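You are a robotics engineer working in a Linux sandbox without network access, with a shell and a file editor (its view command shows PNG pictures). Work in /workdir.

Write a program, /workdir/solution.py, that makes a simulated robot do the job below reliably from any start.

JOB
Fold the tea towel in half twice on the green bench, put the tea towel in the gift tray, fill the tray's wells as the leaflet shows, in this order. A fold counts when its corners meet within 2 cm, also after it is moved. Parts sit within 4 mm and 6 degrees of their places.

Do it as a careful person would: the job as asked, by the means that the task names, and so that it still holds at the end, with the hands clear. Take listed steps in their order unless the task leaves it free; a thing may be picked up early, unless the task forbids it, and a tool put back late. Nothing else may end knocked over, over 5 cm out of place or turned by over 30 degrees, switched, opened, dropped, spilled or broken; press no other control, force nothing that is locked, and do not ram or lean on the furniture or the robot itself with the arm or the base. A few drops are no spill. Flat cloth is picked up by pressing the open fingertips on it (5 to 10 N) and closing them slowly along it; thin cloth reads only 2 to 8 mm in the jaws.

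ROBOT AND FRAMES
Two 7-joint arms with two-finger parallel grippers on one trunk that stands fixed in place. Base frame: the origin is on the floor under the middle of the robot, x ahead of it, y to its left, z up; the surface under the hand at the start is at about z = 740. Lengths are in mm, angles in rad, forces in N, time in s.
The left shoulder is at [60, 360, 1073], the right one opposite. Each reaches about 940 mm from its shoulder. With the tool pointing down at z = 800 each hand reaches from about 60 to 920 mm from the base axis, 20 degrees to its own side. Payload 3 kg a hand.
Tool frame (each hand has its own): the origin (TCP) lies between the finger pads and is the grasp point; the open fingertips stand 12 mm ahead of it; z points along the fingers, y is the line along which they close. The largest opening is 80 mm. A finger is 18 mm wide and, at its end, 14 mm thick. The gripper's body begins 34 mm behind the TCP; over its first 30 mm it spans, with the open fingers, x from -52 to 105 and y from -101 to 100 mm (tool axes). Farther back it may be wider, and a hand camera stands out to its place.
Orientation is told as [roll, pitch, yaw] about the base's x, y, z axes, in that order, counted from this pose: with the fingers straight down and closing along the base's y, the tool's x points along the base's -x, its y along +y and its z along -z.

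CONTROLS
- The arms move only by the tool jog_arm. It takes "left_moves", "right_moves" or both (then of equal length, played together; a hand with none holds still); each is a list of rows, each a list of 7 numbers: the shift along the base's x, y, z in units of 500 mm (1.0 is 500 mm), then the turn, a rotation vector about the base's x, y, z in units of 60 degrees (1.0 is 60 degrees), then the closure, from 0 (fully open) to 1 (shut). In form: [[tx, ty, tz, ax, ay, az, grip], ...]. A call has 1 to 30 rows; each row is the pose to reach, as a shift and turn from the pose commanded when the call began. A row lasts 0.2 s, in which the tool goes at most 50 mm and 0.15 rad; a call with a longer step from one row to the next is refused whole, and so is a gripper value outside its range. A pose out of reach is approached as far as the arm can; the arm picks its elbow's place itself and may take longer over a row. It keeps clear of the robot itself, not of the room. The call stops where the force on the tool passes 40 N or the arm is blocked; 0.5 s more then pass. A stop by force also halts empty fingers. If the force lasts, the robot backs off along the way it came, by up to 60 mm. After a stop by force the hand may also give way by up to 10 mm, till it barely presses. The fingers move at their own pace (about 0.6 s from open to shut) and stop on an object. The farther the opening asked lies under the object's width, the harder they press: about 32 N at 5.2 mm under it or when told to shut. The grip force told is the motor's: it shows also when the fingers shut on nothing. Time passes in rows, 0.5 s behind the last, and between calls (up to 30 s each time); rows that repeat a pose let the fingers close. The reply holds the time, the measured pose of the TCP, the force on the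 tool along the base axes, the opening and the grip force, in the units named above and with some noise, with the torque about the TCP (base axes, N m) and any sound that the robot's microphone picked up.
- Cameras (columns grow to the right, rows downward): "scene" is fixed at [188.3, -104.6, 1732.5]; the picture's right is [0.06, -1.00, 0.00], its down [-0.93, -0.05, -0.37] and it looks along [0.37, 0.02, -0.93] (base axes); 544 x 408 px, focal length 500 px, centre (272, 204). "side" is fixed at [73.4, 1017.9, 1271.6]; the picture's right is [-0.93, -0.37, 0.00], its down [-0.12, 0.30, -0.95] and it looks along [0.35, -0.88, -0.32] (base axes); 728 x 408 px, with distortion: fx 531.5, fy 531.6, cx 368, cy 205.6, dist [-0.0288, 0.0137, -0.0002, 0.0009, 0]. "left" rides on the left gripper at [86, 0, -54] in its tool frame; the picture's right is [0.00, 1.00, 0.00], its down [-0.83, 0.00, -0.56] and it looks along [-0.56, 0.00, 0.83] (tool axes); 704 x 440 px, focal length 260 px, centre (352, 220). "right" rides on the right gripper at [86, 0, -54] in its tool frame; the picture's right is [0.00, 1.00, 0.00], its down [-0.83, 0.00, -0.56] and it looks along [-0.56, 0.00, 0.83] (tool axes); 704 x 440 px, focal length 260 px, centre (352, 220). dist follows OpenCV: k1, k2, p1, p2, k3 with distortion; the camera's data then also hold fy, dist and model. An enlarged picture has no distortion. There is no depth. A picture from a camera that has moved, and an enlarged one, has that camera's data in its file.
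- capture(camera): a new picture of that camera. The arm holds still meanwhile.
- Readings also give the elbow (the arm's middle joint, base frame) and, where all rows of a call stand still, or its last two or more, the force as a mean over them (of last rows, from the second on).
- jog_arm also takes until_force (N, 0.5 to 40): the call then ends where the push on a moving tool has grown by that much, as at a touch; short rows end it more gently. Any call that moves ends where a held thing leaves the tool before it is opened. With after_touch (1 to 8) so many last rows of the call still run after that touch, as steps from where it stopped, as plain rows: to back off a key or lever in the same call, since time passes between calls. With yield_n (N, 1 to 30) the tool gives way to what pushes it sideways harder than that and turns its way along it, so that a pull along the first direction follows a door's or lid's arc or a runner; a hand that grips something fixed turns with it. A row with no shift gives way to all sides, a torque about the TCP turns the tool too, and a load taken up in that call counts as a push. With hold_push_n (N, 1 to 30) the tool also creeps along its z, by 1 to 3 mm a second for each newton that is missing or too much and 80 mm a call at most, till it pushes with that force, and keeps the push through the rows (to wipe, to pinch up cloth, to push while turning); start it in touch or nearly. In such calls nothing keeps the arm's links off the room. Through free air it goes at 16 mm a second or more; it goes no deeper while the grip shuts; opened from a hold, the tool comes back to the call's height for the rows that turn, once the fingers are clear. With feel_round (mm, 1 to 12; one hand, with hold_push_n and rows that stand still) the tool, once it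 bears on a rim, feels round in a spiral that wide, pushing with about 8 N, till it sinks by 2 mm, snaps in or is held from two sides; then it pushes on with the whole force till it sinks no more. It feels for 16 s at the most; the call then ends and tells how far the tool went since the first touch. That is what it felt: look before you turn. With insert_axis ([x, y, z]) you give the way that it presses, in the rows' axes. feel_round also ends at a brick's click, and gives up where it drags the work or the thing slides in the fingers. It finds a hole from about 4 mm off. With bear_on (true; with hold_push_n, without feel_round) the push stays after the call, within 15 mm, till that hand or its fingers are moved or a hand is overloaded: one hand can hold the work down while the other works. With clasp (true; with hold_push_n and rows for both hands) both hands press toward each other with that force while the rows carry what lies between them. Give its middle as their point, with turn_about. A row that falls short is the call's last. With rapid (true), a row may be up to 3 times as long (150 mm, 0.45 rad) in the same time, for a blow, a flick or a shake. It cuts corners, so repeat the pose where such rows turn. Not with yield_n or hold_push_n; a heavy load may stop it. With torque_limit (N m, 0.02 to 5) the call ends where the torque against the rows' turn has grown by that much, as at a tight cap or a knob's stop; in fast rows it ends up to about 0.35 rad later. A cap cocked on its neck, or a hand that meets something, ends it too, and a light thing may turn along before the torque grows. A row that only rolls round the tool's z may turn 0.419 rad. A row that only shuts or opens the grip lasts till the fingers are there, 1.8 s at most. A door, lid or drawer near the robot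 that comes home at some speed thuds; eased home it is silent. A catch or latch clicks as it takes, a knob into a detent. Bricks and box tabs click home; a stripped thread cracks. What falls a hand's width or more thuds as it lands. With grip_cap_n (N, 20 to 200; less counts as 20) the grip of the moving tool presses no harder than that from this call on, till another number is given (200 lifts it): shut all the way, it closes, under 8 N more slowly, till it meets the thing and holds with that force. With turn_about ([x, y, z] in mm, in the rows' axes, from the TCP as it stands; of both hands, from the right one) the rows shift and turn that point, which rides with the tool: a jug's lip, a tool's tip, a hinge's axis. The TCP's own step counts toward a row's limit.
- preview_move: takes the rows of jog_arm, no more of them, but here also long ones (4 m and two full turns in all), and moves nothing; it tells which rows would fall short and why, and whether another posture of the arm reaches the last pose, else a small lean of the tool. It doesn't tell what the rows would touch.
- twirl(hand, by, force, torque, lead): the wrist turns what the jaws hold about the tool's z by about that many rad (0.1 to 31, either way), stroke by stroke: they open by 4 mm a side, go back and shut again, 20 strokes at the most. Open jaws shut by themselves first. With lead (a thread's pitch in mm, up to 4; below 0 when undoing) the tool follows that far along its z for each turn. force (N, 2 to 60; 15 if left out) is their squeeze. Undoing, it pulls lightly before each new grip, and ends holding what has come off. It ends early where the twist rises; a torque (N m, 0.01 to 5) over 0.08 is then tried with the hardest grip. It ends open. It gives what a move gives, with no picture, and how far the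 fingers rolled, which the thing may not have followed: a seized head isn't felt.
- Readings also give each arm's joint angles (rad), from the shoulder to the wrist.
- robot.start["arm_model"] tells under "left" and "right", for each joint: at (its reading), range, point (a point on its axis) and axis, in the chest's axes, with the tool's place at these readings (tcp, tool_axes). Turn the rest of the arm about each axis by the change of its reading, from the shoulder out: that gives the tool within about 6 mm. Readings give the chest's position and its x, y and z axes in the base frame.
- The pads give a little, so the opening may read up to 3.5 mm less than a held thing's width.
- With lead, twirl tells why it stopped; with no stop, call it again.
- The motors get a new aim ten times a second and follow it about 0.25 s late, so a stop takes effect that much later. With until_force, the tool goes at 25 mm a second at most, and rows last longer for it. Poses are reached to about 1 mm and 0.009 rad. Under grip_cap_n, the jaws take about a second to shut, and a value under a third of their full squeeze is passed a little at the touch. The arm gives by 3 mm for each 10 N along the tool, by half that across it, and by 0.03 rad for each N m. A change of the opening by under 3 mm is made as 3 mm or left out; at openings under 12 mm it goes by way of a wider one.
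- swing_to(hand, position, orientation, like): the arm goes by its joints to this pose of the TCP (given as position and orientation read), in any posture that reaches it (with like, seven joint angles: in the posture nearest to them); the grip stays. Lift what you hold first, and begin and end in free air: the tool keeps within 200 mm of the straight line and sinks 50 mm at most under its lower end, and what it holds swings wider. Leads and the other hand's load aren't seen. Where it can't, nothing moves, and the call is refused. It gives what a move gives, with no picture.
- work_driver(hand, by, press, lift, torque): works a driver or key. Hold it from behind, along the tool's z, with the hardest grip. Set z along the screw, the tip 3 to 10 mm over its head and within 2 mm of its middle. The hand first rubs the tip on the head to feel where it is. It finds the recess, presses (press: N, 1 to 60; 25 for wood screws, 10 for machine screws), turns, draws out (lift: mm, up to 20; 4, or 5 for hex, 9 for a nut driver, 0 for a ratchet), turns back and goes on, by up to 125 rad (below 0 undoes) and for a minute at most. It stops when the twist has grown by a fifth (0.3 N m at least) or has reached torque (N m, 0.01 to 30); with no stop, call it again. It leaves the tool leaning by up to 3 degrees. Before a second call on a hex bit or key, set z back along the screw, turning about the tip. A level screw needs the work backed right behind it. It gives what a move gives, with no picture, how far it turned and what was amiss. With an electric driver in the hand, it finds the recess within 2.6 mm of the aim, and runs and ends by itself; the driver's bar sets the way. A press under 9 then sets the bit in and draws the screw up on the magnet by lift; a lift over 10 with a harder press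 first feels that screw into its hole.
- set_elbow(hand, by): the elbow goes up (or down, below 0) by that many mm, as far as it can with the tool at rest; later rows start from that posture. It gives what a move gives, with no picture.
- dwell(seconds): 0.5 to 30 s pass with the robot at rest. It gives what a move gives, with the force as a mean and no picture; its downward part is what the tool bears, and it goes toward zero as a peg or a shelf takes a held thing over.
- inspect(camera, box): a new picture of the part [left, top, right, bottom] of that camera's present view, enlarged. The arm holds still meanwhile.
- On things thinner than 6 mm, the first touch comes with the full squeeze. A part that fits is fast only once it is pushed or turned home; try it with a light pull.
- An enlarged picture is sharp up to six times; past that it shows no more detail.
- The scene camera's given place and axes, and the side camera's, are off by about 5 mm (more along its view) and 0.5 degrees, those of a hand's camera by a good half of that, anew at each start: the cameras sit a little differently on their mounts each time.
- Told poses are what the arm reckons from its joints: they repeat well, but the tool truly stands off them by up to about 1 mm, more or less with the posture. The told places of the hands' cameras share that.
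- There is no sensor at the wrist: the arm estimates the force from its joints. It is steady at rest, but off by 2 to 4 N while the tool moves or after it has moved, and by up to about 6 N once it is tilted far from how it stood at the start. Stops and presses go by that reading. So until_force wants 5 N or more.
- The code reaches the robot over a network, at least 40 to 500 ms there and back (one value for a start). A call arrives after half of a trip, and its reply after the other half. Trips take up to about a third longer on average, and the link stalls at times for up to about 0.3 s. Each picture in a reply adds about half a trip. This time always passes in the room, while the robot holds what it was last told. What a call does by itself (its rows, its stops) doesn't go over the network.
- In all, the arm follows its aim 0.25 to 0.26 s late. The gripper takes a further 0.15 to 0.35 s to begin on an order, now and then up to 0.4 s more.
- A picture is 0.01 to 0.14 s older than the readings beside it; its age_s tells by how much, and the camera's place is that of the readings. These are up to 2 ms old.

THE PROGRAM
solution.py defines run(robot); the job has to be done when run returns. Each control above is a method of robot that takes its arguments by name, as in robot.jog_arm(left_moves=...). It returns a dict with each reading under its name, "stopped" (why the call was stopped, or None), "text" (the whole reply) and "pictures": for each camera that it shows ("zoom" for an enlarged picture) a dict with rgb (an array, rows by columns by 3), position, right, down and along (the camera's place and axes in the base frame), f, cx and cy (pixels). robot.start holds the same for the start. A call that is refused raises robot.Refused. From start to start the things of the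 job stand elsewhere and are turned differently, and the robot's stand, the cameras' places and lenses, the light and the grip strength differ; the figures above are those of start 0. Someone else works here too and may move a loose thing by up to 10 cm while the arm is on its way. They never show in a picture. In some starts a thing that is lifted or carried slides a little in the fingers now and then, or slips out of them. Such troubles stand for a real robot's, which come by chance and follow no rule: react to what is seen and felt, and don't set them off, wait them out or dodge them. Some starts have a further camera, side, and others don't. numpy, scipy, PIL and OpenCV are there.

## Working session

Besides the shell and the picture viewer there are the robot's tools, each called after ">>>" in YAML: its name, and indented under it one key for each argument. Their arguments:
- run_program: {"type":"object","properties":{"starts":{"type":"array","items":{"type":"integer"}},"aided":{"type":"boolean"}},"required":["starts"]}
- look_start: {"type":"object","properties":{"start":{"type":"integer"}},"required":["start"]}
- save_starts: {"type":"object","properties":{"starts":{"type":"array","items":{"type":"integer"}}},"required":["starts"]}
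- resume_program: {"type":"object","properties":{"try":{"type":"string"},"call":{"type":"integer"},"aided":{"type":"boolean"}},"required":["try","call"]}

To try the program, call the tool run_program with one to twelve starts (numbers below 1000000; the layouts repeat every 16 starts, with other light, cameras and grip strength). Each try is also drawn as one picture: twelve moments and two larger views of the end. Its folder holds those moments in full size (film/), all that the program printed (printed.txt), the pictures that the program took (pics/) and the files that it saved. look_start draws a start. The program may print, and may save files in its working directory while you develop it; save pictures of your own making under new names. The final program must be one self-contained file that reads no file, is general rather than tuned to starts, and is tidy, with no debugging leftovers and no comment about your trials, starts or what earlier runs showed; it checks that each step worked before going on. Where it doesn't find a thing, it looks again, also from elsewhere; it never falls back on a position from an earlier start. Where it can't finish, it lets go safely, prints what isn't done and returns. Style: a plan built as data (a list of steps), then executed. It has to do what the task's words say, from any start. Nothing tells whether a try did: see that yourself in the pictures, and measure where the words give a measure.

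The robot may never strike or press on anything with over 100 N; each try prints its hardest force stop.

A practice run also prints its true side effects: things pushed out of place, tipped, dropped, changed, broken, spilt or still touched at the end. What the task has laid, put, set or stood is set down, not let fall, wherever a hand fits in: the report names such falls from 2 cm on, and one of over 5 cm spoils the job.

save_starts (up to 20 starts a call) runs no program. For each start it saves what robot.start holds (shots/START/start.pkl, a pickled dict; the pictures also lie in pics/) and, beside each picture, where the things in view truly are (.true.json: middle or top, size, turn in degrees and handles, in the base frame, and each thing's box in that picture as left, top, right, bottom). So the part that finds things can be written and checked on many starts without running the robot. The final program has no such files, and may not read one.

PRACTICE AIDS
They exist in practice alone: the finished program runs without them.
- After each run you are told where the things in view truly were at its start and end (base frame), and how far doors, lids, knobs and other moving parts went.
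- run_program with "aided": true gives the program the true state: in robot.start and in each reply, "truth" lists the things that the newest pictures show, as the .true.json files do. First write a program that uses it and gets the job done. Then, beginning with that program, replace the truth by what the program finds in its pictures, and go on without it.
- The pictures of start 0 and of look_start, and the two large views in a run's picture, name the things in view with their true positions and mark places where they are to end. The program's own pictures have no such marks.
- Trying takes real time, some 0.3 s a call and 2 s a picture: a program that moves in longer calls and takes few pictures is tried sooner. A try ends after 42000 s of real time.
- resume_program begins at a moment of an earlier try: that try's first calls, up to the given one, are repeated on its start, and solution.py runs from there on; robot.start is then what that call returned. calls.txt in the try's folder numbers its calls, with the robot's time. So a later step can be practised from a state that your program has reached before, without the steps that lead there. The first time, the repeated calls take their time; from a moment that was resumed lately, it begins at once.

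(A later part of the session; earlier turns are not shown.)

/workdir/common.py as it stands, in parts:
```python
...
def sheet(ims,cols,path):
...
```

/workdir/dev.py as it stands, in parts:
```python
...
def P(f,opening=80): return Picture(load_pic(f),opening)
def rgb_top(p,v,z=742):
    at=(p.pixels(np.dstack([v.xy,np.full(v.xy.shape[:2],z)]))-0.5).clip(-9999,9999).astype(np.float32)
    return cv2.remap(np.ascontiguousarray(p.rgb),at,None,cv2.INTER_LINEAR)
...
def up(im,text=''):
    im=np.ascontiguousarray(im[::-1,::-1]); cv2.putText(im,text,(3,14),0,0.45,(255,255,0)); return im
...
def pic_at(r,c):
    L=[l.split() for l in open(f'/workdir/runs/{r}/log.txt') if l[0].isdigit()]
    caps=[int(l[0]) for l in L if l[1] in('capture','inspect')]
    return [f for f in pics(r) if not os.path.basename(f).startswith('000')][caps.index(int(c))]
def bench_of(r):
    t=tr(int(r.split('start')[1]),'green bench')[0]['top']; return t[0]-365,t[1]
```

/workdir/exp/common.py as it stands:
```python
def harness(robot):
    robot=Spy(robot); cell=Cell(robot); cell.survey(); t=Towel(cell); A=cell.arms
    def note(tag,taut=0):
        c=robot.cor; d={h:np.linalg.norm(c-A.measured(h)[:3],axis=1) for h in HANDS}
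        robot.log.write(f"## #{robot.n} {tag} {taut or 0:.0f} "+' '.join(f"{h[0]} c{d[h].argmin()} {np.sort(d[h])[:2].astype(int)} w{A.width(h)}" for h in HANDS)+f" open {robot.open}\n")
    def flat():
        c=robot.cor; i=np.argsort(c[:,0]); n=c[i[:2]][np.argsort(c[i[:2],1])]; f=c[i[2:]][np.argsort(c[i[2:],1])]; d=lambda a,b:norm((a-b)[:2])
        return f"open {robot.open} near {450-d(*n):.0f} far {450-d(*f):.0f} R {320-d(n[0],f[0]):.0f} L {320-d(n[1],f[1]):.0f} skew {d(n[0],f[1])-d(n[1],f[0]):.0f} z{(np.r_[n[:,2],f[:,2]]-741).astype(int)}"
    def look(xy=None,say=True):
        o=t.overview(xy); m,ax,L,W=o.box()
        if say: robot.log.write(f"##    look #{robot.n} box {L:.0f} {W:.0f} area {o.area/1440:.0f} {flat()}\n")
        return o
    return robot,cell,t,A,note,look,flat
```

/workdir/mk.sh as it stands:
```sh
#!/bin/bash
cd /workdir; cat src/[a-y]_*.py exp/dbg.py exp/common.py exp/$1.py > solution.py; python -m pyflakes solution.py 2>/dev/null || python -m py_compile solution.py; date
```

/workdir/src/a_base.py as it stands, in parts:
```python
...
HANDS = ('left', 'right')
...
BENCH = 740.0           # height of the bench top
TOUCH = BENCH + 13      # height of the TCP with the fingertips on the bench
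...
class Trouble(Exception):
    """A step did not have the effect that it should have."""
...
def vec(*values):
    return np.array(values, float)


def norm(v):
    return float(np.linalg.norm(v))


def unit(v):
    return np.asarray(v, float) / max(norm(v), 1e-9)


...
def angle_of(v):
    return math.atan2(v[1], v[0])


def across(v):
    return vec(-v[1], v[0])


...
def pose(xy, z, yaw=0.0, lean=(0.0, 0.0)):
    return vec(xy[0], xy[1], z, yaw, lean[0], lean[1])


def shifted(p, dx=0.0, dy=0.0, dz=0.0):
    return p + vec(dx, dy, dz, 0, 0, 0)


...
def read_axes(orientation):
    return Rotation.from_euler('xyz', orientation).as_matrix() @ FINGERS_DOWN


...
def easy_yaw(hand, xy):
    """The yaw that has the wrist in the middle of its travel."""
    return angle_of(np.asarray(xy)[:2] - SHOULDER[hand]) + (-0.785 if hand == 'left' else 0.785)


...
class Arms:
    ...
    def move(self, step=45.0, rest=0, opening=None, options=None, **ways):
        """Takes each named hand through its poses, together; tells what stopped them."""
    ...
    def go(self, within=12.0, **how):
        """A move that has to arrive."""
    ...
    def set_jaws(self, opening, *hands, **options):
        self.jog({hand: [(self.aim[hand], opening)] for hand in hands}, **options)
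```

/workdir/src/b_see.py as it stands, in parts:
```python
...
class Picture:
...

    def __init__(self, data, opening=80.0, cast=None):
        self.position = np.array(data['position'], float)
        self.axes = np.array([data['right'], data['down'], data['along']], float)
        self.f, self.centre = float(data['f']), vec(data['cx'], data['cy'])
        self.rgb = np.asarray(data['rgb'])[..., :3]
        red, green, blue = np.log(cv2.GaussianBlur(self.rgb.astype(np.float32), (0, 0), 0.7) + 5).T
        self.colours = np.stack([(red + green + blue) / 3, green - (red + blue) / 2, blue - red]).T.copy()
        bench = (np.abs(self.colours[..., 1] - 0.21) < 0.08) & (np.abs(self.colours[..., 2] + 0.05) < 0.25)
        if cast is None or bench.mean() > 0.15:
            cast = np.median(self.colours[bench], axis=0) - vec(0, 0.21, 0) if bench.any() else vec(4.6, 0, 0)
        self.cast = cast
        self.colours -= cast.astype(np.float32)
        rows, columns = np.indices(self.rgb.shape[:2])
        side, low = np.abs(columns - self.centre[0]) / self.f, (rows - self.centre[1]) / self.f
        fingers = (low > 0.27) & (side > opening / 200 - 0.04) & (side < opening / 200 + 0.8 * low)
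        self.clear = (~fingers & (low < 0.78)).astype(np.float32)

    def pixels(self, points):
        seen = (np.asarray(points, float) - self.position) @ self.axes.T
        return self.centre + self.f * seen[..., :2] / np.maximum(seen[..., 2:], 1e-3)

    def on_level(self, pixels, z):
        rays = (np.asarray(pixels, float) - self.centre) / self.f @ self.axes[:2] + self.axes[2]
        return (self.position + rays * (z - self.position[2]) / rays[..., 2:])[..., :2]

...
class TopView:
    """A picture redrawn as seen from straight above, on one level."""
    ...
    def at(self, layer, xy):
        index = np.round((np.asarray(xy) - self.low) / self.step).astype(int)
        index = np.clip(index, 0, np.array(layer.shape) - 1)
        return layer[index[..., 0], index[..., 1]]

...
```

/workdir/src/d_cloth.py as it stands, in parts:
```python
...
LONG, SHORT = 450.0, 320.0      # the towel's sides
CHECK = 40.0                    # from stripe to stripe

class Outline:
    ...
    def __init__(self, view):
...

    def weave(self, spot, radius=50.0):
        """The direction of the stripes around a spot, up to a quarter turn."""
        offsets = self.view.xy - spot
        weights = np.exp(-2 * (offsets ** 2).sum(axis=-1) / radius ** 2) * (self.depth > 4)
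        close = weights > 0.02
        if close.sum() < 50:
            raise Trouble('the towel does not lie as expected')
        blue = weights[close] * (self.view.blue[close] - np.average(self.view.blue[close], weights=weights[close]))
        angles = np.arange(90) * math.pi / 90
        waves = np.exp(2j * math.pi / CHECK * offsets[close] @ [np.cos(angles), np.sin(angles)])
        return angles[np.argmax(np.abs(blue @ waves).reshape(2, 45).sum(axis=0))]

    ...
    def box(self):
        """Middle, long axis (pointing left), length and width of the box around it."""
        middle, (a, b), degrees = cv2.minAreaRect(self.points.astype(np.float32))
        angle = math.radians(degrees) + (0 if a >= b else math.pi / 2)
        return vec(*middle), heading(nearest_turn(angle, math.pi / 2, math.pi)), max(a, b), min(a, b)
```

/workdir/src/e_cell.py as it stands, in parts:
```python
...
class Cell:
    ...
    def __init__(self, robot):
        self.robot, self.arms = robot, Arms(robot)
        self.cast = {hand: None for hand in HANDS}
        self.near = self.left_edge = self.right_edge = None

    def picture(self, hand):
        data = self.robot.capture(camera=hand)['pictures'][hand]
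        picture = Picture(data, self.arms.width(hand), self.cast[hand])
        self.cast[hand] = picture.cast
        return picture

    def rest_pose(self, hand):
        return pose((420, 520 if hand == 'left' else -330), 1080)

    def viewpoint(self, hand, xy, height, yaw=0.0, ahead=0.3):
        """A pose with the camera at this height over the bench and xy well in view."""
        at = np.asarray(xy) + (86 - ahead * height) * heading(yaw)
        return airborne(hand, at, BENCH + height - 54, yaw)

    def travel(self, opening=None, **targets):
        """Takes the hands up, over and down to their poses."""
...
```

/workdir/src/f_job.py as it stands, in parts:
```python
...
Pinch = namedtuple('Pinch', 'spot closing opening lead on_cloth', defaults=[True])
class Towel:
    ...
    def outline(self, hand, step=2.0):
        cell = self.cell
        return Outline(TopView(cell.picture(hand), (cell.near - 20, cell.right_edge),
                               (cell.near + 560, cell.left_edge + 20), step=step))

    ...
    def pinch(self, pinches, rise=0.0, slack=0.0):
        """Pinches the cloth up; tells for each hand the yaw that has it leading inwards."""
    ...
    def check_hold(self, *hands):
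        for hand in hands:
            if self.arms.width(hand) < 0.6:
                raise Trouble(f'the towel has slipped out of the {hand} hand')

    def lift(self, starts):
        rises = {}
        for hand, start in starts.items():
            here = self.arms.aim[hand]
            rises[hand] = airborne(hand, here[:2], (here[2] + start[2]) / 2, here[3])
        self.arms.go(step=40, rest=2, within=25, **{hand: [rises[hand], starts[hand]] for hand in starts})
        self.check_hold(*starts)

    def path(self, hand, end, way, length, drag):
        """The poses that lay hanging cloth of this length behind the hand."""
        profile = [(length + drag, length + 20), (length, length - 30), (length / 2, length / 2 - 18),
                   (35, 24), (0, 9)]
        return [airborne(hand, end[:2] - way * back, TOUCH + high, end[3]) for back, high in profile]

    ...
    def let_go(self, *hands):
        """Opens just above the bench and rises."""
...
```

```bash
cd /workdir && cat exp/lib.py | head -120; for f in e10 e11 e12 e13 e14; do echo "--- $f"; cat exp/$f.py; done
```

```text
import time, math
import numpy as np, cv2
from scipy.spatial.transform import Rotation as Rot, Slerp
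R0=np.diag([-1.,1.,-1.])
def rpy(r=0,p=0,y=0): return Rot.from_euler('xyz',[r,p,y]).as_matrix()@R0
class Bot:
    def __init__(s,robot):
        s.r=robot; s.last=robot.start; s.cmd={}; s.grip={}
        for h in ('left','right'):
            s.sync(h); s.grip[h]=0.0 if s.last[h+'_width']>40 else 1.0
        s.t0=time.time()
    def pos(s,h): return np.array(s.last[h+'_position'],float)
    def rot(s,h): return rpy(*s.last[h+'_orientation'])
    def sync(s,h): s.cmd[h]=(s.pos(h),s.rot(h))
    def log(s,tag):
        l=s.last
        f=lambda v:'['+' '.join(f'{x:.0f}' for x in v)+']'
        t=f"[{tag}] t={l['time']:.1f} w={time.time()-s.t0:.0f} {l['stopped'] or ''}"+''.join(f" | {h[0]} {f(l[h+'_position'])} F{f(l[h+'_ft_force'])} w{l[h+'_width']}" for h in ('left','right'))
        for th in l.get('truth',[]) or []:
            if th.get('name')=='tea towel': t+='\n      '+' '.join(f(c) for c in th['own_corners'])+f" open {th['lies_open']} top {th['top_z']}"; s.cor=np.array(th['own_corners'])
        print(t)
    def move(s,tag='',step=45,astep=0.13,hold=0,left=None,right=None,**kw):
        tg={h:t for h,t in (('left',left),('right',right)) if t is not None}
        n=1; full={}
        for h,t in tg.items():
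            p0,Ra=s.cmd[h]
            p=np.array(t[0],float) if t[0] is not None else p0
            R=t[1] if len(t)>1 and t[1] is not None else Ra
            g=t[2] if len(t)>2 else s.grip[h]
            full[h]=(p0,Ra,p,R,g)
            n=max(n,math.ceil(np.linalg.norm(p-p0)/step),math.ceil(Rot.from_matrix(R@Ra.T).magnitude()/astep))
        fr=[(i+1)/n for i in range(n)]+[1.0]*hold
        done=0.0
        while fr:
            part,fr=fr[:30],fr[30:]
            rows={}
            for h,(p0,Ra,p,R,g) in full.items():
                rv=Rot.from_matrix(R@Ra.T).as_rotvec()
                rows[h+'_moves']=[[*map(float,(p-p0)*(f-done)/500),*map(float,rv*(f-done)/(math.pi/3)),float(g)] for f in part]
            s.last=s.r.jog_arm(**rows,**kw); done=part[-1]
            if s.last['stopped']: break
        for h,(p0,Ra,p,R,g) in full.items():
            s.grip[h]=g
            if s.last['stopped'] or 'hold_push_n' in kw or (np.linalg.norm(s.pos(h)-p)>2.5 and p[2]>775): s.sync(h)
            else: s.cmd[h]=(p,R)
        s.log(tag); return s.last
    def cap(s,c):
        r=s.r.capture(camera=c); s.last={**s.last,**r}; return r['pictures'][c]
    def zoom(s,c,box):
        r=s.r.inspect(camera=c,box=[int(b) for b in box]); s.last={**s.last,**r}; return r['pictures']['zoom']
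    def thing(s,name):
        return [t for t in s.last['truth'] if t['name']==name]
def look_rot(d,up):
    d=np.array(d,float); d/=np.linalg.norm(d)
    r=np.cross(d,up); r/=np.linalg.norm(r); dn=np.cross(d,r)
    C=np.array([[0,1,0],[-0.5646*0-0.8253,0,-0.5646],[-0.5646,0,0.8253]]).T
    return np.array([r,dn,d]).T@C.T

def grip_of(w): return float(np.clip(1-w/80,0,1))
def pinch(b,hands,w=40,push=7,n=8):
    b.move('over',**{h:([p[0],p[1],800],R,grip_of(w)) for h,(p,R) in hands.items()})
    b.move('near',**{h:([p[0],p[1],760],R,grip_of(w)) for h,(p,R) in hands.items()})
    for h in hands:
        g0=grip_of(w)
        rows=[[0,0,0,0,0,0,g0]]*4+[[0,0,0,0,0,0,g0+(1-g0)*(i+1)/n] for i in range(n)]
        b.last=b.r.jog_arm(**{h+'_moves':rows},hold_push_n=push); b.sync(h); b.grip[h]=1.0; b.log('pinch '+h)
def zoom_at(b,cam,P,half):
    p=b.r.start['pictures'][cam]; d=np.array(P)-p['position']; z=d@p['along']
    u=p['cx']+p['f']*(d@p['right'])/z; v=p['cy']+p['f']*(d@p['down'])/z; r=p['f']*half/z
    H,W=p['rgb'].shape[:2]
    return b.zoom(cam,[max(0,u-r*W/H),max(0,v-r),min(W,u+r*W/H),min(H,v+r)])

def ori(close_dir,tilt=0.0):
    return rpy(0,-tilt,close_dir-math.pi/2)
def peek(b,h,P,yaw=0,z=830):
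    d=np.array([math.cos(yaw),math.sin(yaw)])
    b.move('peek',**{h:([*(np.array(P[:2])+d*15),z],rpy(0,0,yaw),0.0)}); b.cap(h)
def path(b,tag,pts,hold=0,**kw):
    """pts: list of dicts hand->(p,R,g), one per row"""
    while pts:
        part,pts=pts[:30],pts[30:]
        rows={}
        for h in part[0]:
            p0,Ra=b.cmd[h]
            rows[h+'_moves']=[[*map(float,(np.array(q[h][0])-p0)/500),*map(float,Rot.from_matrix(q[h][1]@Ra.T).as_rotvec()/(math.pi/3)),float(q[h][2])] for q in part]
        b.last=b.r.jog_arm(**rows,**kw)
        for h in part[0]:
            b.cmd[h]=(np.array(part[-1][h][0],float),part[-1][h][1]); b.grip[h]=part[-1][h][2]
            if b.last['stopped']: b.sync(h)
        if b.last['stopped']: break
    b.log(tag)
def via(b,tag,ways,step=30,**kw):
    """ways: list of dicts hand->(p,R)"""
    cur={h:b.cmd[h] for h in ways[0]}; pts=[]
    for w in ways:
        w={h:(np.array(t[0],float),t[1] if len(t)>1 and t[1] is not None else cur[h][1]) for h,t in w.items()}
        n=max(max(1,math.ceil(np.linalg.norm(w[h][0]-cur[h][0])/step),math.ceil(Rot.from_matrix(w[h][1]@cur[h][1].T).magnitude()/0.13)) for h in w)
        for i in range(1,n+1):
            pts.append({h:(cur[h][0]+(w[h][0]-cur[h][0])*i/n,Rot.from_rotvec(Rot.from_matrix(w[h][1]@cur[h][1].T).as_rotvec()*i/n).as_matrix()@cur[h][1],b.grip[h]) for h in w})
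        cur=w
    path(b,tag,pts,**kw)
def pinch2(b,hands,push=7,n=2):
    b.move('over',**{h:([p[0],p[1],790],R,grip_of(w)) for h,(p,R,w) in hands.items()})
    b.move('near',**{h:([p[0],p[1],757],R,grip_of(w)) for h,(p,R,w) in hands.items()})
    rows={}
    for h,(p,R,w) in hands.items():
        g0=grip_of(w)
        rows[h+'_moves']=[[0,0,0,0,0,0,g0]]*5+[[0,0,0,0,0,0,g0+(1-g0)*(i+1)/n] for i in range(n)]
    b.last=b.r.jog_arm(**rows,hold_push_n=push)
    for h in hands:
        b.sync(h); b.grip[h]=1.0; b.cmd[h][0][2]-=2
    b.log('pinch')
def close_look(b,h,P,yaw):
    d=np.array([math.cos(yaw),math.sin(yaw)])
    b.move('peek',**{h:([*(np.array(P[:2])+d*12),820],rpy(0,0,yaw),0.0)}); b.cap(h)
def wrap(a,c=0): return (a-c+math.pi/2)%math.pi-math.pi/2+c
def gaps(b):
    c=b.cor; print('    gaps',{f'{i}{j}':round(float(np.linalg.norm(c[i]-c[j]))) for i in range(4) for j in range(i+1,4)})
--- e10
def run(robot):
    b=Bot(robot); b.log('start'); c=b.cor[:,:2]
    m1=(c[2]+c[3])/2; m0=c[0]+[-10,159]
    e=(m1-m0); e/=np.linalg.norm(e); a=math.atan2(e[1],e[0])
    pr=m0+e*25; pl=m1-e*20; D=np.linalg.norm(pl-pr)
    Rr=rpy(0,0,a); Rl=rpy(0,0,a)
    b.move('go',left=([*pl,900],Rl),right=([*pr,900],Rr))
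    pinch2(b,{'right':(pr,Rr,40),'left':(pl,Rl,40)})
    W=lambda y,z:dict(right=([370,y,z],rpy()),left=([370+D,y,z],rpy()))
    via(b,'lift',[dict(right=([*pr,880],),left=([*pl,880],)),W(250,935)]+[W(250,935)]*3)
    b.cap('side')
    via(b,'lay',[W(240,900),W(180,875),W(50,775),W(10,762)])
    b.move('open',right=(None,None,0.3),left=(None,None,0.3))
    b.move('up',left=([370+D,10,850],),right=([370,10,850],)); gaps(b)
    b.move('look',left=([500,400,1050],rpy()),right=([450,80,1050],rpy()))
    b.cap('right')
    c=b.cor[:,:2]; m=c.mean(0)-[0,80]; e=(c[2]+c[3]-c[0]-c[1]); a=math.atan2(e[1],e[0])
    R=rpy(0,0,a+math.pi/2)
    pinch2(b,{'right':(m,R,40)}); b.cap('right'); gaps(b)
    V=lambda x,z:dict(right=([x,m[1],z],rpy(0,0,math.pi/2)))
    via(b,'lift',[dict(right=([*m,900],)),V(620,1000),V(700,1000)]+[V(700,1000)]*3); gaps(b)
    b.cap('side')
    via(b,'lay',[V(690,965),V(620,935),V(430,775),V(390,764)])
    gaps(b); b.cap('side'); b.cap('scene')
    b.move('open',right=(None,None,0.3))
    b.move('up',right=([390,m[1],850],)); gaps(b)
    b.move('look',right=([440,m[1],950],rpy()))
    b.cap('right')
--- e11
def run(robot):
    b=Bot(robot); b.log('start'); c=b.cor[:,:2]
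    ym=c[:,1].mean()
    pr=np.array([392,ym]); pl=np.array([560,ym])
    Rr=rpy(0,0,0); Rl=rpy(0,0,-math.pi+0.001)
    b.move('go',left=([560,ym+150,900],rpy(0,0,-1.6)),right=([392,ym-150,900],Rr))
    b.move('go',left=([560,ym+100,900],Rl))
    r=b.move('go',left=([*pl,850],Rl),right=([*pr,850],Rr)); print(r['text'][-900:])
    b.cap('side'); b.cap('scene')
    pinch2(b,{'right':(pr,Rr,66),'left':(pl,Rl,66)},n=3); gaps(b)
    b.cap('right'); b.cap('left')
    W=lambda y,z:dict(right=([392,y,z],),left=([560,y,z],))
    via(b,'lift',[W(ym,880),W(250,930)]+[W(250,930)]*3); gaps(b)
    b.cap('side')
    via(b,'lay',[W(240,890),W(180,865),W(70,780),W(30,768)])
    gaps(b); b.cap('side'); b.cap('right')
    b.move('open',right=(None,None,0.3),left=(None,None,0.3))
    b.move('up',left=([560,30,870],),right=([392,30,870],)); gaps(b)
    b.move('look',left=([560,400,1000],),right=([440,100,950],rpy()))
    b.cap('right'); gaps(b)
--- e12
def unpinch(b,h,w,push=7,n=2):
    g0=grip_of(w)
    rows=[[0,0,0,0,0,0,1.0]]*3+[[0,0,0,0,0,0,1+(g0-1)*(i+1)/n] for i in range(n)]
    b.last=b.r.jog_arm(**{h+'_moves':rows},hold_push_n=push); b.sync(h); b.grip[h]=g0; b.cmd[h][0][2]-=2; b.log('unpinch')
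def run(robot):
    b=Bot(robot); b.log('start')
    b.move('go',left=([420,500,1050],rpy()),right=([480,120,900],rpy()))
    for w,push,n in ((70,7,3),(40,14,3),(70,14,6)):
        print('TEST',w,push,n)
        c=b.cor[:,:2]; m=c.mean(0)-[100,0]
        pinch2(b,{'right':(m,rpy(),w)},push=push,n=n); b.cap('right')
        unpinch(b,'right',w,push=push,n=2); b.cap('right')
        b.move('up',right=([*m,830],)); b.cap('right'); gaps(b)
--- e13
def run(robot):
    b=Bot(robot); b.log('start')
    b.cap('right')
    c=b.cor[:,:2]; m=c.mean(0)-[0,80]; e=(c[2]+c[3]-c[0]-c[1]); a=math.atan2(e[1],e[0])
    R=rpy(0,0,a+math.pi/2)
    pinch2(b,{'right':(m,R,72)},n=3); b.cap('right'); gaps(b)
    V=lambda x,z,t=0:dict(right=([x,m[1],z],Rot.from_rotvec([0,-t,0]).as_matrix()@rpy(0,0,math.pi/2)))
    via(b,'lift',[dict(right=([*m,900],)),V(620,1000),V(700,1000)]+[V(700,1000)]*3); gaps(b)
    b.cap('side')
    via(b,'lay',[V(690,965),V(620,935),V(450,790,0.4),V(400,770,0.4)])
    gaps(b); b.cap('side'); b.cap('scene'); b.cap('right')
    b.move('open',right=(None,None,0.5))
    via(b,'up',[V(360,775,0.4),V(340,850,0)]); gaps(b)
    b.move('look',right=([480,m[1],950],rpy(),0.0))
    b.cap('right'); b.cap('side')
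--- e14
def look_at(b,h,P,yaw,z=830,back=0):
    d=np.array([math.cos(yaw),math.sin(yaw)])
    b.move('peek',**{h:([*(np.array(P[:2])+d*back),z],rpy(0,0,yaw),0.0)}); b.cap(h)
def run(robot):
    b=Bot(robot); b.log('start')
    b.move('away',right=([400,-250,1000],rpy()))
    P=b.cor[1].copy()
    look_at(b,'left',P,-0.8,800,20)
    look_at(b,'left',P,0.6,800,20)
    look_at(b,'left',P,-2.2,800,20)
    d=np.array([-0.707,0.707])
    R=rpy(0,0,math.pi/4)
    c=P[:2]-d*35
    b.move('over',left=([*c,800],R,1.0))
    b.move('near',left=([*c,757],R,1.0))
    rows=[[0,0,0,0,0,0,1.0]]*4+[[0,0,0,0,0,0,0.5],[0,0,0,0,0,0,0.0]]
    b.last=robot.jog_arm(left_moves=rows,hold_push_n=5); b.sync('left'); b.grip['left']=0.0; b.log('spread')
    b.cap('left')
    b.move('up',left=([*c,800],))
    look_at(b,'left',P,-0.8,800,20)
```

```bash
cd /workdir && cat dev.py lk2.py lg.sh mock.py; ls shots/0 shots/0/pics; python -c "
import json
d=json.load(open('shots/0/pics/000_scene.true.json'))
for t in (d if isinstance(d,list) else d.get('things',d)): print(json.dumps(t)[:900])
"
```

```text
import glob,re,os,sys,json
from common import load_pic, sheet, truth
import numpy as np, cv2
for f in sorted(glob.glob('/workdir/src/[a-y]_*.py')): exec(compile(open(f).read(),f,'exec'))
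def pics(run,name=''):
    return [f for f in sorted(glob.glob(f'/workdir/runs/{run}/pics/*.png')) if name in os.path.basename(f)]
def P(f,opening=80): return Picture(load_pic(f),opening)
def rgb_top(p,v,z=742):
    at=(p.pixels(np.dstack([v.xy,np.full(v.xy.shape[:2],z)]))-0.5).clip(-9999,9999).astype(np.float32)
    return cv2.remap(np.ascontiguousarray(p.rgb),at,None,cv2.INTER_LINEAR)
def outline(im,m,c=(255,0,0)):
    im=np.ascontiguousarray(im); cs,_=cv2.findContours(m.astype(np.uint8),cv2.RETR_LIST,cv2.CHAIN_APPROX_NONE); cv2.drawContours(im,cs,-1,c,1); return im
def mark(im,v,xy,c=(255,255,0),r=3):
    i=(np.asarray(xy)[:2]-v.low)/v.step; cv2.circle(im,(int(round(i[1])),int(round(i[0]))),int(r),c,1)
def up(im,text=''):
    im=np.ascontiguousarray(im[::-1,::-1]); cv2.putText(im,text,(3,14),0,0.45,(255,255,0)); return im
def tr(s,name): return [t for t in truth(s%16) if t['name']==name]
def pic_at(r,c):
    L=[l.split() for l in open(f'/workdir/runs/{r}/log.txt') if l[0].isdigit()]
    caps=[int(l[0]) for l in L if l[1] in('capture','inspect')]
    return [f for f in pics(r) if not os.path.basename(f).startswith('000')][caps.index(int(c))]
def bench_of(r):
    t=tr(int(r.split('start')[1]),'green bench')[0]['top']; return t[0]-365,t[1]
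# lk2.py cols step run:call,call ... : top view of the picture taken at these calls (capture call numbers)
from dev import *
cols=int(sys.argv[1]); step=float(sys.argv[2]); ims=[]
for a in sys.argv[3:]:
    r,cs=a.split(':'); L=[l.split() for l in open(f'runs/{r}/log.txt') if l[0].isdigit()]
    caps=[int(l[0]) for l in L if l[1] in('capture','inspect')]
    fs=[f for f in pics(r) if not os.path.basename(f).startswith('000')]
    X0=tr(int(r.split('start')[1]),'green bench')[0]['top']
    for c in cs.split(','):
        f=fs[caps.index(int(c))]; p=P(f); v=TopView(p,(X0[0]-385,X0[1]+10),(X0[0]+115,X0[1]+660),step=step)
        im=rgb_top(p,v); im=outline(np.clip(im*1.3,0,255).astype(np.uint8),v.towel())
        ims.append(up(im,r[4:]+' #'+c))
sheet(ims,cols,'v/a.png')
#!/bin/bash
# lg.sh run from to [width]
sed -n "/^$2 /,/^$3 /p" /workdir/runs/$1/log.txt | sed -e 's/jog_arm //' -e 's/(the readings.*measured one//' -e 's/the force on the tool passed its limit/LIM/' -e 's/the force on the tool changed.*tool got/FORCE/' -e 's/; the commanded pose is now the measured one//' | cut -c1-${4:-190}
# offline smoke test: kinematic robot, flat painted towel that cycles through shapes
import sys,pickle,os,runpy,numpy as np,cv2,math
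from scipy.spatial.transform import Rotation as Rot
R0=np.diag([-1.,1.,-1.])
class Refused(Exception): pass
class Mock:
    Refused=Refused
    def __init__(s,shapes):
        s.start=pickle.load(open('/workdir/shots/0/start.pkl','rb')); s.t=0; s.shapes=shapes; s.k=0
        s.p={h:np.array(s.start[h+'_position'],float) for h in('left','right')}; s.R={h:R0.copy() for h in s.p}; s.w={h:80. for h in s.p}; s.hold={h:False for h in s.p}
        s.start['truth']=s.truth()
    def truth(s): return [dict(name='tea towel',own_corners=[[0,0,741]]*4,lies_open=.3,top_z=900)]
    def reply(s,stopped=None):
        d=dict(time=s.t,stopped=stopped,text='',pictures={},truth=s.truth())
        for h in s.p: d.update({h+'_position':s.p[h].tolist(),h+'_orientation':Rot.from_matrix(s.R[h]@R0).as_euler('xyz').tolist(),h+'_width':s.w[h],h+'_ft_force':[0,0,0],h+'_torque':[0,0,0],h+'_finger_force':0})
        return d
    def dwell(s,seconds): return s.reply()
    def jog_arm(s,left_moves=None,right_moves=None,**k):
        if left_moves and right_moves: assert len(left_moves)==len(right_moves)
        for h,m in(('left',left_moves),('right',right_moves)):
            if not m: continue
            assert 1<=len(m)<=30; m=np.array(m); lim=3 if k.get('rapid') else 1
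            d=np.diff(np.vstack([np.zeros(3),m[:,:3]]),axis=0)*500; assert np.linalg.norm(d,axis=1).max()<=50.01*lim,d
            r=[Rot.identity()]+[Rot.from_rotvec(x*math.pi/3) for x in m[:,3:6]]
            assert max((b*a.inv()).magnitude() for a,b in zip(r,r[1:]))<=0.1501*lim
            s.p[h]=s.p[h]+m[-1,:3]*500; s.R[h]=r[-1].as_matrix()@s.R[h]; w=80*(1-m[-1,6])
            if 'hold_push_n' in k: s.p[h][2]=754
            if s.hold[h] and w>20 and h=='left': s.k+=1
            s.hold[h]=w<3; s.w[h]=max(w,3.0); n=len(m)
        s.t+=0.2*n+.5; return s.reply('touch' if 'until_force' in k else None)
    def capture(s,camera):
        if camera not in s.p: return dict(pictures={camera:s.start['pictures']['scene']},text='',stopped=None)
        R=s.R[camera]; pos=s.p[camera]+R@[86,0,-54]; ax=[R@v for v in([0,1,0],[-.8253,0,-.5646],[-.5646,0,.8253])]
        v,u=np.indices((440,704)); ray=((u-352)/260)[...,None]*ax[0]+((v-220)/260)[...,None]*ax[1]+ax[2]
        P=pos+ray*((742-pos[2])/np.minimum(ray[...,2:],-1e-3)); x,y=P[...,0],P[...,1]
        im=np.full((440,704,3),120,np.uint8); im[(x>330)&(x<1060)&(abs(y+50)<640)]=(90,115,92)
        cx,cy,a,b,ang=s.shapes[min(s.k,len(s.shapes)-1)]; X=(x-cx)*math.cos(ang)+(y-cy)*math.sin(ang); Y=-(x-cx)*math.sin(ang)+(y-cy)*math.cos(ang)
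        m=(abs(X)<a/2)&(abs(Y)<b/2); im[m]=(130,125,118); im[m&((X%40<10)|(Y%40<10))]=(70,80,120)
        return dict(pictures={camera:dict(rgb=im,position=pos,right=ax[0],down=ax[1],along=ax[2],f=260,cx=352,cy=220)},text='',stopped=None)
shapes=eval(sys.argv[1]) if len(sys.argv)>1 else [(500,200,180,300,.3),(500,300,200,400,.4),(500,300,120,350,.1),(510,330,250,450,0),(510,330,320,450,0)]
os.makedirs('/tmp/mk',exist_ok=True); os.chdir('/tmp/mk'); r=Mock(shapes)
runpy.run_path('/workdir/solution.py')['run'](r); print('mock ok',r.t)
shots/0:
pics
start.pkl

shots/0/pics:
000_left.json
000_left.png
000_left.true.json
000_right.json
000_right.png
000_right.true.json
000_scene.json
000_scene.png
000_scene.true.json
000_side.json
000_side.png
000_side.true.json
{"name": "tea towel", "centre": [498.0, 166.0, 758.0], "corners": [[408.0, 75.0, 741.0], [550.0, 91.0, 752.0], [565.0, 313.0, 741.0], [429.0, 286.0, 742.0]], "top_z": 803.0, "own_corners": [[425.0, 119.0, 741.0], [477.0, 52.0, 741.0], [505.0, 241.0, 741.0], [437.0, 270.0, 742.0]], "lies_open": 0.26, "box": [85, 173, 205, 281]}
{"name": "green bench", "top": [695.0, -50.0, 740.0], "size": [1280.0, 730.0], "yaw": 90.0}
{"name": "gift tray", "top": [500.0, -293.0, 744.0], "size": [202.0, 270.0], "yaw": 90.0}
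{"name": "copper cup", "centre": [760.0, -293.0, 770.0], "size": [51.0, 51.0, 60.0], "yaw": -135.0, "tilt": 0, "foot_top_z": [740.0, 800.0], "box": [363, 106, 390, 138]}
{"name": "copper cup", "centre": [707.0, -95.0, 770.0], "size": [51.0, 51.0, 60.0], "yaw": 84.0, "tilt": 0, "foot_top_z": [740.0, 800.0], "box": [271, 123, 296, 155]}
{"name": "tea tin", "centre": [729.0, -210.0, 775.0], "size": [43.0, 43.0, 70.0], "yaw": -135.0, "tilt": 0, "foot_top_z": [740.0, 810.0], "box": [326, 116, 349, 149]}
{"name": "pocket flask", "centre": [740.0, -418.0, 820.0], "size": [49.0, 49.0, 160.0], "yaw": -178.0, "tilt": 0, "foot_top_z": [740.0, 900.0], "box": [419, 94, 462, 140]}
{"name": "gift tray", "centre": [500.0, -330.0, 757.0], "size": [285.0, 280.0, 35.0], "yaw": -90.0, "tilt": 0, "foot_top_z": [740.0, 775.0], "box": [321, 170, 467, 316]}
```

View /workdir/start0/pics/000_scene.png

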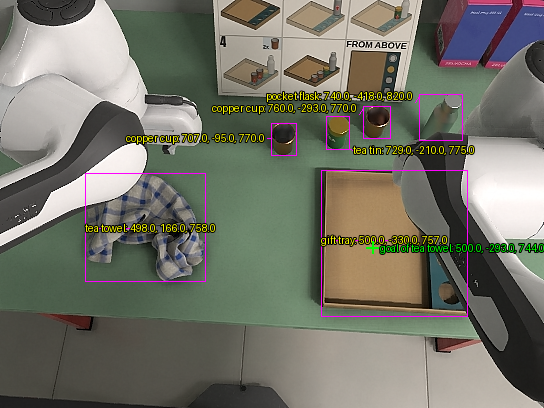

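```bash
cd /workdir && grep '^##' runs/026_start22/log.txt | tail -8; grep '^##' runs/026_start0/log.txt | tail -4; python - <<'E'
from dev import *
ims=[]
for r,c in (('026_start22',101),('026_start0',99)):
    p=P(pic_at(r,c)); X0,by=bench_of(r)
    v=TopView(p,(X0-10,by+30),(X0+440,by+640),step=0.8)
    im=np.clip(rgb_top(p,v)*1.3,0,255).astype(np.uint8)
    ims.append(up(im,r))
sheet(ims,2,'v/a.png')
import pickle
for s in range(16):
    d=pickle.load(open(f'shots/{s}/start.pkl','rb'))
    o=[]
    for h in HANDS:
        q=d['pictures'][h]; R=read_axes(d[h+'_orientation']); o.append((np.round(R.T@(np.array(q['position'])-d[h+'_position'])).tolist(),q['f'],np.round(R.T@q['along'],2).tolist()))
    if s<5: print(s,o)
E
```

```text
##    look #89 box 456 300 area 85 open 0.82 near 1 far 17 R 78 L 65 skew 31 z[10  0  0  0]
## #97 hem v1 way -1 395 l c3 [ 29 287] w1.7 r c0 [ 31 285] w2.2 open 0.93
##    look #101 box 455 318 area 98 open 0.97 near -1 far 2 R 2 L 1 skew 10 z[7 0 0 0]
## #107 TROUBLE the left hand stayed 404 mm short: stopped in row 3 (right hand): the held thing left the tool; the commanded pose is now the measured one 0 l c2 [ 31 278] w2.2 r c1 [ 87 284] w0.0 open 0.91
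##    look #118 box 458 183 area 36 open 0.35 near 381 far 103 R 261 L 66 skew 223 z[ 0  0  0 14]
## #134 draw 510 l c2 [ 30 264] w3.1 r c0 [ 26 243] w3.1 open 0.5
## #152 open 388 l c2 [ 27 206] w3.1 r c1 [ 33 225] w2.8 open 0.72
##    look #157 box 462 286 area 77 open 0.76 near 6 far 16 R 72 L 90 skew 35 z[ 0  0  0 10]
## #83 hem v1 way 1 394 l c2 [ 34 283] w2.7 r c1 [ 32 258] w2.9 open 0.89
##    look #87 box 463 329 area 100 open 0.96 near 4 far 11 R 18 L -2 skew 26 z[0 0 0 8]
## #95 hem v1 way -1 399 l c3 [ 31 284] w2.7 r c0 [ 34 280] w2.5 open 0.91
##    look #99 box 458 326 area 100 open 0.96 near 1 far 2 R 17 L -1 skew 15 z[0 0 0 8]
0 [([87.0, 1.0, -54.0], 260.5, [-0.56, -0.0, 0.83]), ([86.0, -1.0, -54.0], 260.5, [-0.56, 0.0, 0.83])]
1 [([87.0, 1.0, -54.0], 260.5, [-0.56, -0.0, 0.83]), ([86.0, -1.0, -54.0], 260.5, [-0.56, -0.0, 0.83])]
2 [([87.0, 1.0, -54.0], 260.5, [-0.56, 0.0, 0.83]), ([86.0, -1.0, -54.0], 260.5, [-0.56, 0.0, 0.83])]
3 [([87.0, 1.0, -54.0], 260.5, [-0.56, 0.0, 0.83]), ([86.0, -1.0, -54.0], 260.5, [-0.56, 0.0, 0.83])]
4 [([87.0, 1.0, -54.0], 260.5, [-0.56, 0.0, 0.83]), ([86.0, -1.0, -54.0], 260.5, [-0.56, 0.0, 0.83])]
```

View /workdir/v/a.png

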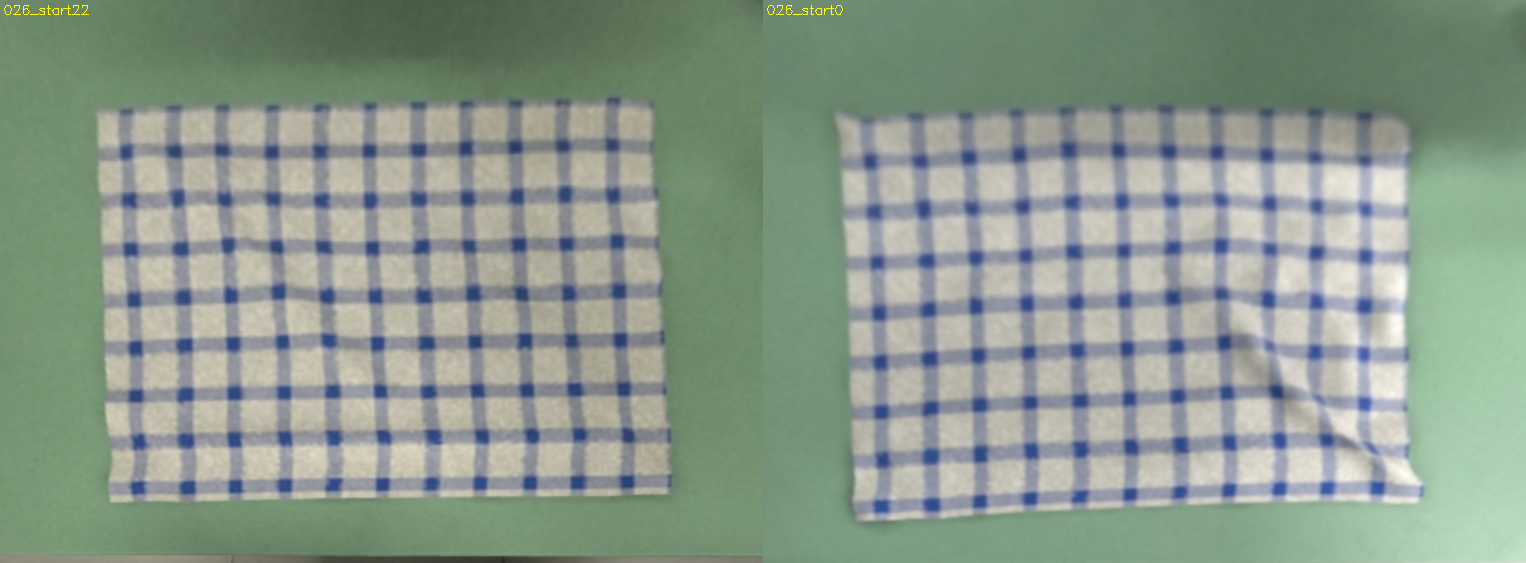

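```bash
cd /workdir && python - <<'E'
import re
p='src/b_see.py'; s=open(p).read()
s=s.replace('''    def __init__(self, data, opening=80.0, cast=None):
        self.position = np.array(data['position'], float)
        self.axes = np.array([data['right'], data['down'], data['along']], float)
''','''    def __init__(self, data, opening=80.0, cast=None, mount=np.zeros(6)):
        self.told = np.array([data[key] for key in ('position', 'right', 'down', 'along')], float)
        self.remount(mount)
''')
s=s.replace('''    def pixels(self, points):''','''    def remount(self, mount):
        """Corrects the camera's told place by a shift and a turn in its own axes."""
        self.position = self.told[0] + mount[:3] @ self.told[1:]
        self.axes = Rotation.from_rotvec(mount[3:]).as_matrix() @ self.told[1:]

    def pixels(self, points):''')
s+='''

def find_mount(pictures, xy):
    """The camera's correction that makes its pictures of flat checks around xy agree."""
    z, half, slack = BENCH + 1.5, 26, 15
    matches = []
    for a, b in zip(pictures, pictures[1:] + pictures[:1]):
        for spot in xy + 45 * (np.indices((3, 3)).reshape(2, -1).T - 1):
            patch = TopView(a, spot - half, spot + half, z, 1.0)
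            field = TopView(b, spot - half - slack, spot + half + slack, z, 1.0)
            fit = cv2.matchTemplate(field.blue, patch.blue, cv2.TM_CCOEFF_NORMED)
            if patch.seen.all() and field.seen.all() and fit.max() > 0.8:
                shift = ndimage.center_of_mass(np.maximum(fit - 0.9 * fit.max(), 0)) - vec(slack, slack)
                matches.append((a, a.pixels([*spot, z]), b, b.pixels([*(spot + shift), z])))
    if len(matches) < 12:
        raise Trouble('the towel shows too few checks to set the camera by')

    def misfit(mount):
        for picture in pictures:
            picture.remount(mount)
        gaps = [a.on_level(in_a, z) - b.on_level(in_b, z) for a, in_a, b, in_b in matches]
        return np.concatenate(gaps + [mount / np.repeat([4.0, 0.006], 3)])

    return optimize.least_squares(misfit, np.zeros(6), x_scale=np.repeat([1, 0.002], 3), loss='soft_l1').x
'''
open(p,'w').write(s)
p='src/d_cloth.py'; s=open(p).read()
s=s.replace("CHECK = 40.0 ","CHECK = 39.0 ")
s=s.replace('''    def weave(self''','''    def edges(self, spot, direction, band=30.0):
        """The two places where a band through spot leaves the cloth, the one ahead last."""
        steps = np.arange(-LONG, LONG, 0.5)
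        lines = spot + np.linspace(-band / 2, band / 2, 15)[:, None, None] * across(direction)
        inside = self.view.at(self.mask, lines + steps[:, None] * direction)
        return (spot + steps[inside.argmax(axis=1)].mean() * direction,
                spot + steps[::-1][inside[:, ::-1].argmax(axis=1)].mean() * direction)

    def weave(self''')
open(p,'w').write(s)
p='src/e_cell.py'; s=open(p).read()
s=s.replace("        self.near = self.left","        self.mount = {hand: np.zeros(6) for hand in HANDS}\n        self.near = self.left")
s=s.replace("self.cast[hand])\n","self.cast[hand], self.mount[hand])\n",1)
s+='''
    def calibrate(self, hand, xy):
        """Looks at flat cloth from four sides to learn how the camera sits on its mount."""
        self.mount[hand] = np.zeros(6)
        pictures = []
        for turn, height in (-2.2, 240), (-0.9, 360), (0.9, 240), (2.2, 360):
            self.travel(**{hand: self.viewpoint(hand, xy, height, easy_yaw(hand, xy) + turn, 0.33)})
            pictures.append(self.picture(hand))
        self.mount[hand] = find_mount(pictures, xy)
'''
open(p,'w').write(s)
E
cat > src/g_fold.py <<'E'

    # -- folding

    def drape(self, ends, way, length, drag=60.0):
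        """Lays the towel from a pleat and tips the pleat over as the fingers leave it."""
        arms = self.arms
        tipped = {hand: pose(end[:2], TOUCH + 17, end[3], -0.4 * way) for hand, end in ends.items()}
        paths = {hand: self.path(hand, end, way, length, drag)[:3] for hand, end in ends.items()}
        self.lift({hand: path[0] for hand, path in paths.items()})
        arms.go(step=30, **{hand: [*paths[hand][1:], shifted(tipped[hand], *(-50 * way), 20), tipped[hand]]
                            for hand in ends})
        self.check_hold(*ends)
        arms.set_jaws(40, *ends)
        arms.go(step=30, **{hand: [shifted(tipped[hand], *(40 * way), 5), pose(end[:2] + 50 * way, BENCH + 100, end[3])]
                            for hand, end in ends.items()})

    def fold_lengthwise(self, outline):
        """Lifted by the ends of its middle line, the towel hangs in halves."""
        middle, axis, length, _ = outline.box()
        spots = {}
        for hand, out in zip(HANDS, (axis, -axis)):
            centre = np.mean(outline.edges(middle + out * (length / 2 - 45), across(axis)), axis=0)
            spots[hand] = outline.edges(centre, out)[1] - 20 * out
        line = spots['left'] - spots['right']
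        yaws = self.pinch({hand: Pinch(spots[hand], across(unit(line)), 40.0, side * unit(line))
                           for hand, side in zip(HANDS, (-1, 1))})
        right = vec(self.cell.near + 130, self.cell.left_edge - 690)
        self.drape({'right': pose(right, 0, yaws['right']), 'left': pose(right + vec(0, norm(line)), 0, yaws['left'])},
                   vec(-1, 0), SHORT / 2)

    def fold_across(self, outline):
        middle, axis, _, _ = outline.box()
        spot = np.mean(outline.edges(middle, axis, 70), axis=0)
        spot = np.mean(outline.edges(spot, across(axis), 60), axis=0)
        self.pinch({'right': Pinch(spot, axis, 72.0, axis)})
        end = vec(self.cell.near + 90, self.cell.left_edge - 620)
        yaw = self.arms.aim['right'][3] + math.pi / 2 - angle_of(axis)
        yaw += math.copysign(math.pi / 2, easy_yaw('right', end) - yaw)
        self.drape({'right': pose(end, 0, yaw)}, vec(-1, 0), LONG / 2)
E
cat >> exp/common.py <<'E'
def gaps(robot,tag):
    c=robot.cor; d=np.linalg.norm(c[:,None]-c[None],axis=-1)
    robot.log.write(f"## #{robot.n} {tag} gaps "+' '.join(f'{i}{j}:{d[i,j]:.0f}' for i in range(4) for j in range(i+1,4))+f" z{(c[:,2]-740).astype(int)} xy {c[:,:2].astype(int).tolist()}\n"); robot.log.flush()
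E
cat > exp/f1.py <<'E'
def run(robot):
    robot,cell,t,A,note,look,flat=harness(robot)
    t.let_go(*HANDS)
    o=look(); m,ax,L,W=o.box()
    def err(o):
        m,ax,L,W=o.box(); c=robot.cor[:,:2]; d=m-c.mean(0); robot.log.write(f"## box-truth {d.round(1)} L {L:.0f} W {W:.0f}\n")
    err(o)
    cell.calibrate('left',m+ax*80); robot.log.write(f"## mount {cell.mount['left'].round(4)}\n")
    cell.travel(left=cell.rest_pose('left'))
    cell.calibrate('right',m-ax*110); robot.log.write(f"## mount {cell.mount['right'].round(4)}\n")
    o=look(); err(o)
    t.fold_lengthwise(o); o=look(vec(cell.near+210,cell.left_edge-485)); gaps(robot,'fold1')
    cell.travel(left=cell.rest_pose('left'))
    t.fold_across(o)
    cell.travel(right=cell.viewpoint('right',vec(cell.near+200,cell.left_edge-620),300)); o=t.outline('right'); gaps(robot,'fold2')
    A.move(right=shifted(A.aim['right'],dz=10))
E
./mk.sh f1 && python mock.py '[(510,330,320,450,0),(540,105,160,450,0),(530,-30,225,160,0)]' && grep '^##' /tmp/mk/log.txt
```

```text
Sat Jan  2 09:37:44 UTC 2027
mock ok 88.8
##    look #5 box 450 318 area 100 open 0.3 near 450 far 450 R 320 L 320 skew 0 z[0 0 0 0]
## box-truth [511. 331.] L 450 W 318
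## mount [-0.0906 -0.2199 -0.1601 -0.0014  0.0014  0.0005]
## mount [-0.0698 -0.2215  0.1386 -0.0017  0.0016  0.0004]
##    look #26 box 452 320 area 100 open 0.3 near 450 far 450 R 320 L 320 skew 0 z[0 0 0 0]
## box-truth [510. 330.] L 452 W 320
##    look #34 box 450 160 area 51 open 0.3 near 450 far 450 R 320 L 320 skew 0 z[0 0 0 0]
## #34 fold1 gaps 01:0 02:0 03:0 12:0 13:0 23:0 z[1 1 1 1] xy [[0, 0], [0, 0], [0, 0], [0, 0]]
## #43 fold2 gaps 01:0 02:0 03:0 12:0 13:0 23:0 z[1 1 1 1] xy [[0, 0], [0, 0], [0, 0], [0, 0]]
```

>>> resume_program:
  try: "026_start22"
  call: 100
  aided: true

```text
start 22: the program ran to its end; ended at 364 s after 44 calls; force stops 0; side effects: none; picture: runs/027_start22/film.png
truly, at the start (base frame, mm): tea towel middle [489.0, 156.0, 758.0], its own corners [[401.0, 120.0, 741.0], [460.0, 44.0, 741.0], [519.0, 269.0, 741.0], [532.0, 320.0, 741.0]], 28% lying open; green bench top [695.0, -50.0, 740.0], turned 90.0 degrees; gift tray top [500.0, -293.0, 744.0], turned 90.0 degrees; copper cup middle [791.0, -47.0, 770.0], turned 67.0 degrees; copper cup middle [595.0, -81.0, 770.0], turned 21.0 degrees; tea tin middle [729.0, -365.0, 775.0], turned -179.0 degrees; pocket flask middle [743.0, -196.0, 820.0], turned 31.0 degrees; gift tray middle [500.0, -330.0, 757.0], turned -90.0 degrees
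truly, at the end (base frame, mm): tea towel middle [512.0, -23.0, 749.0], its own corners [[627.0, 50.0, 743.0], [614.0, 59.0, 749.0], [583.0, 66.0, 742.0], [627.0, 44.0, 741.0]], 24% lying open; green bench top [695.0, -50.0, 740.0], turned 90.0 degrees; gift tray top [500.0, -293.0, 744.0], turned 90.0 degrees; copper cup middle [791.0, -47.0, 770.0], turned 67.0 degrees; copper cup middle [594.0, -81.0, 770.0], turned 22.0 degrees; tea tin middle [729.0, -365.0, 775.0], turned -179.0 degrees; pocket flask middle [743.0, -196.0, 820.0], turned 31.0 degrees; gift tray middle [500.0, -330.0, 757.0], turned -90.0 degrees; gift leaflet middle [949.0, -79.0, 873.0], turned -87.0 degrees
```

```bash
cd /workdir && R=$(ls -t runs | head -1); echo $R; grep '^##' runs/$R/log.txt
```

```text
027_start22
##    look #5 box 454 318 area 98 open 0.97 near -1 far 2 R 2 L 1 skew 10 z[7 0 0 0]
## box-truth [ 3.6 -0.8] L 454 W 318
## mount [-1.5920e+00 -2.9500e-02 -3.2973e+00 -5.3000e-03 -3.0000e-04  6.0000e-04]
## mount [1.0640e-01 1.7440e-01 1.4804e+00 2.5000e-03 2.3000e-03 5.0000e-04]
##    look #26 box 455 320 area 99 open 0.97 near -1 far 2 R 2 L 1 skew 10 z[7 0 0 0]
## box-truth [-0.5 -2.1] L 455 W 320
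##    look #34 box 459 167 area 50 open 0.49 near 347 far 443 R -109 L -32 skew 81 z[55  2  0  1]
## #34 fold1 gaps 01:116 02:434 03:433 12:352 13:349 23:7 z[56  3  2  1] xy [[571, -99], [519, -10], [611, 330], [604, 329]]
## #43 fold2 gaps 01:17 02:47 03:6 12:33 13:21 23:49 z[3 9 2 1] xy [[627, 50], [614, 59], [583, 66], [627, 44]]
```

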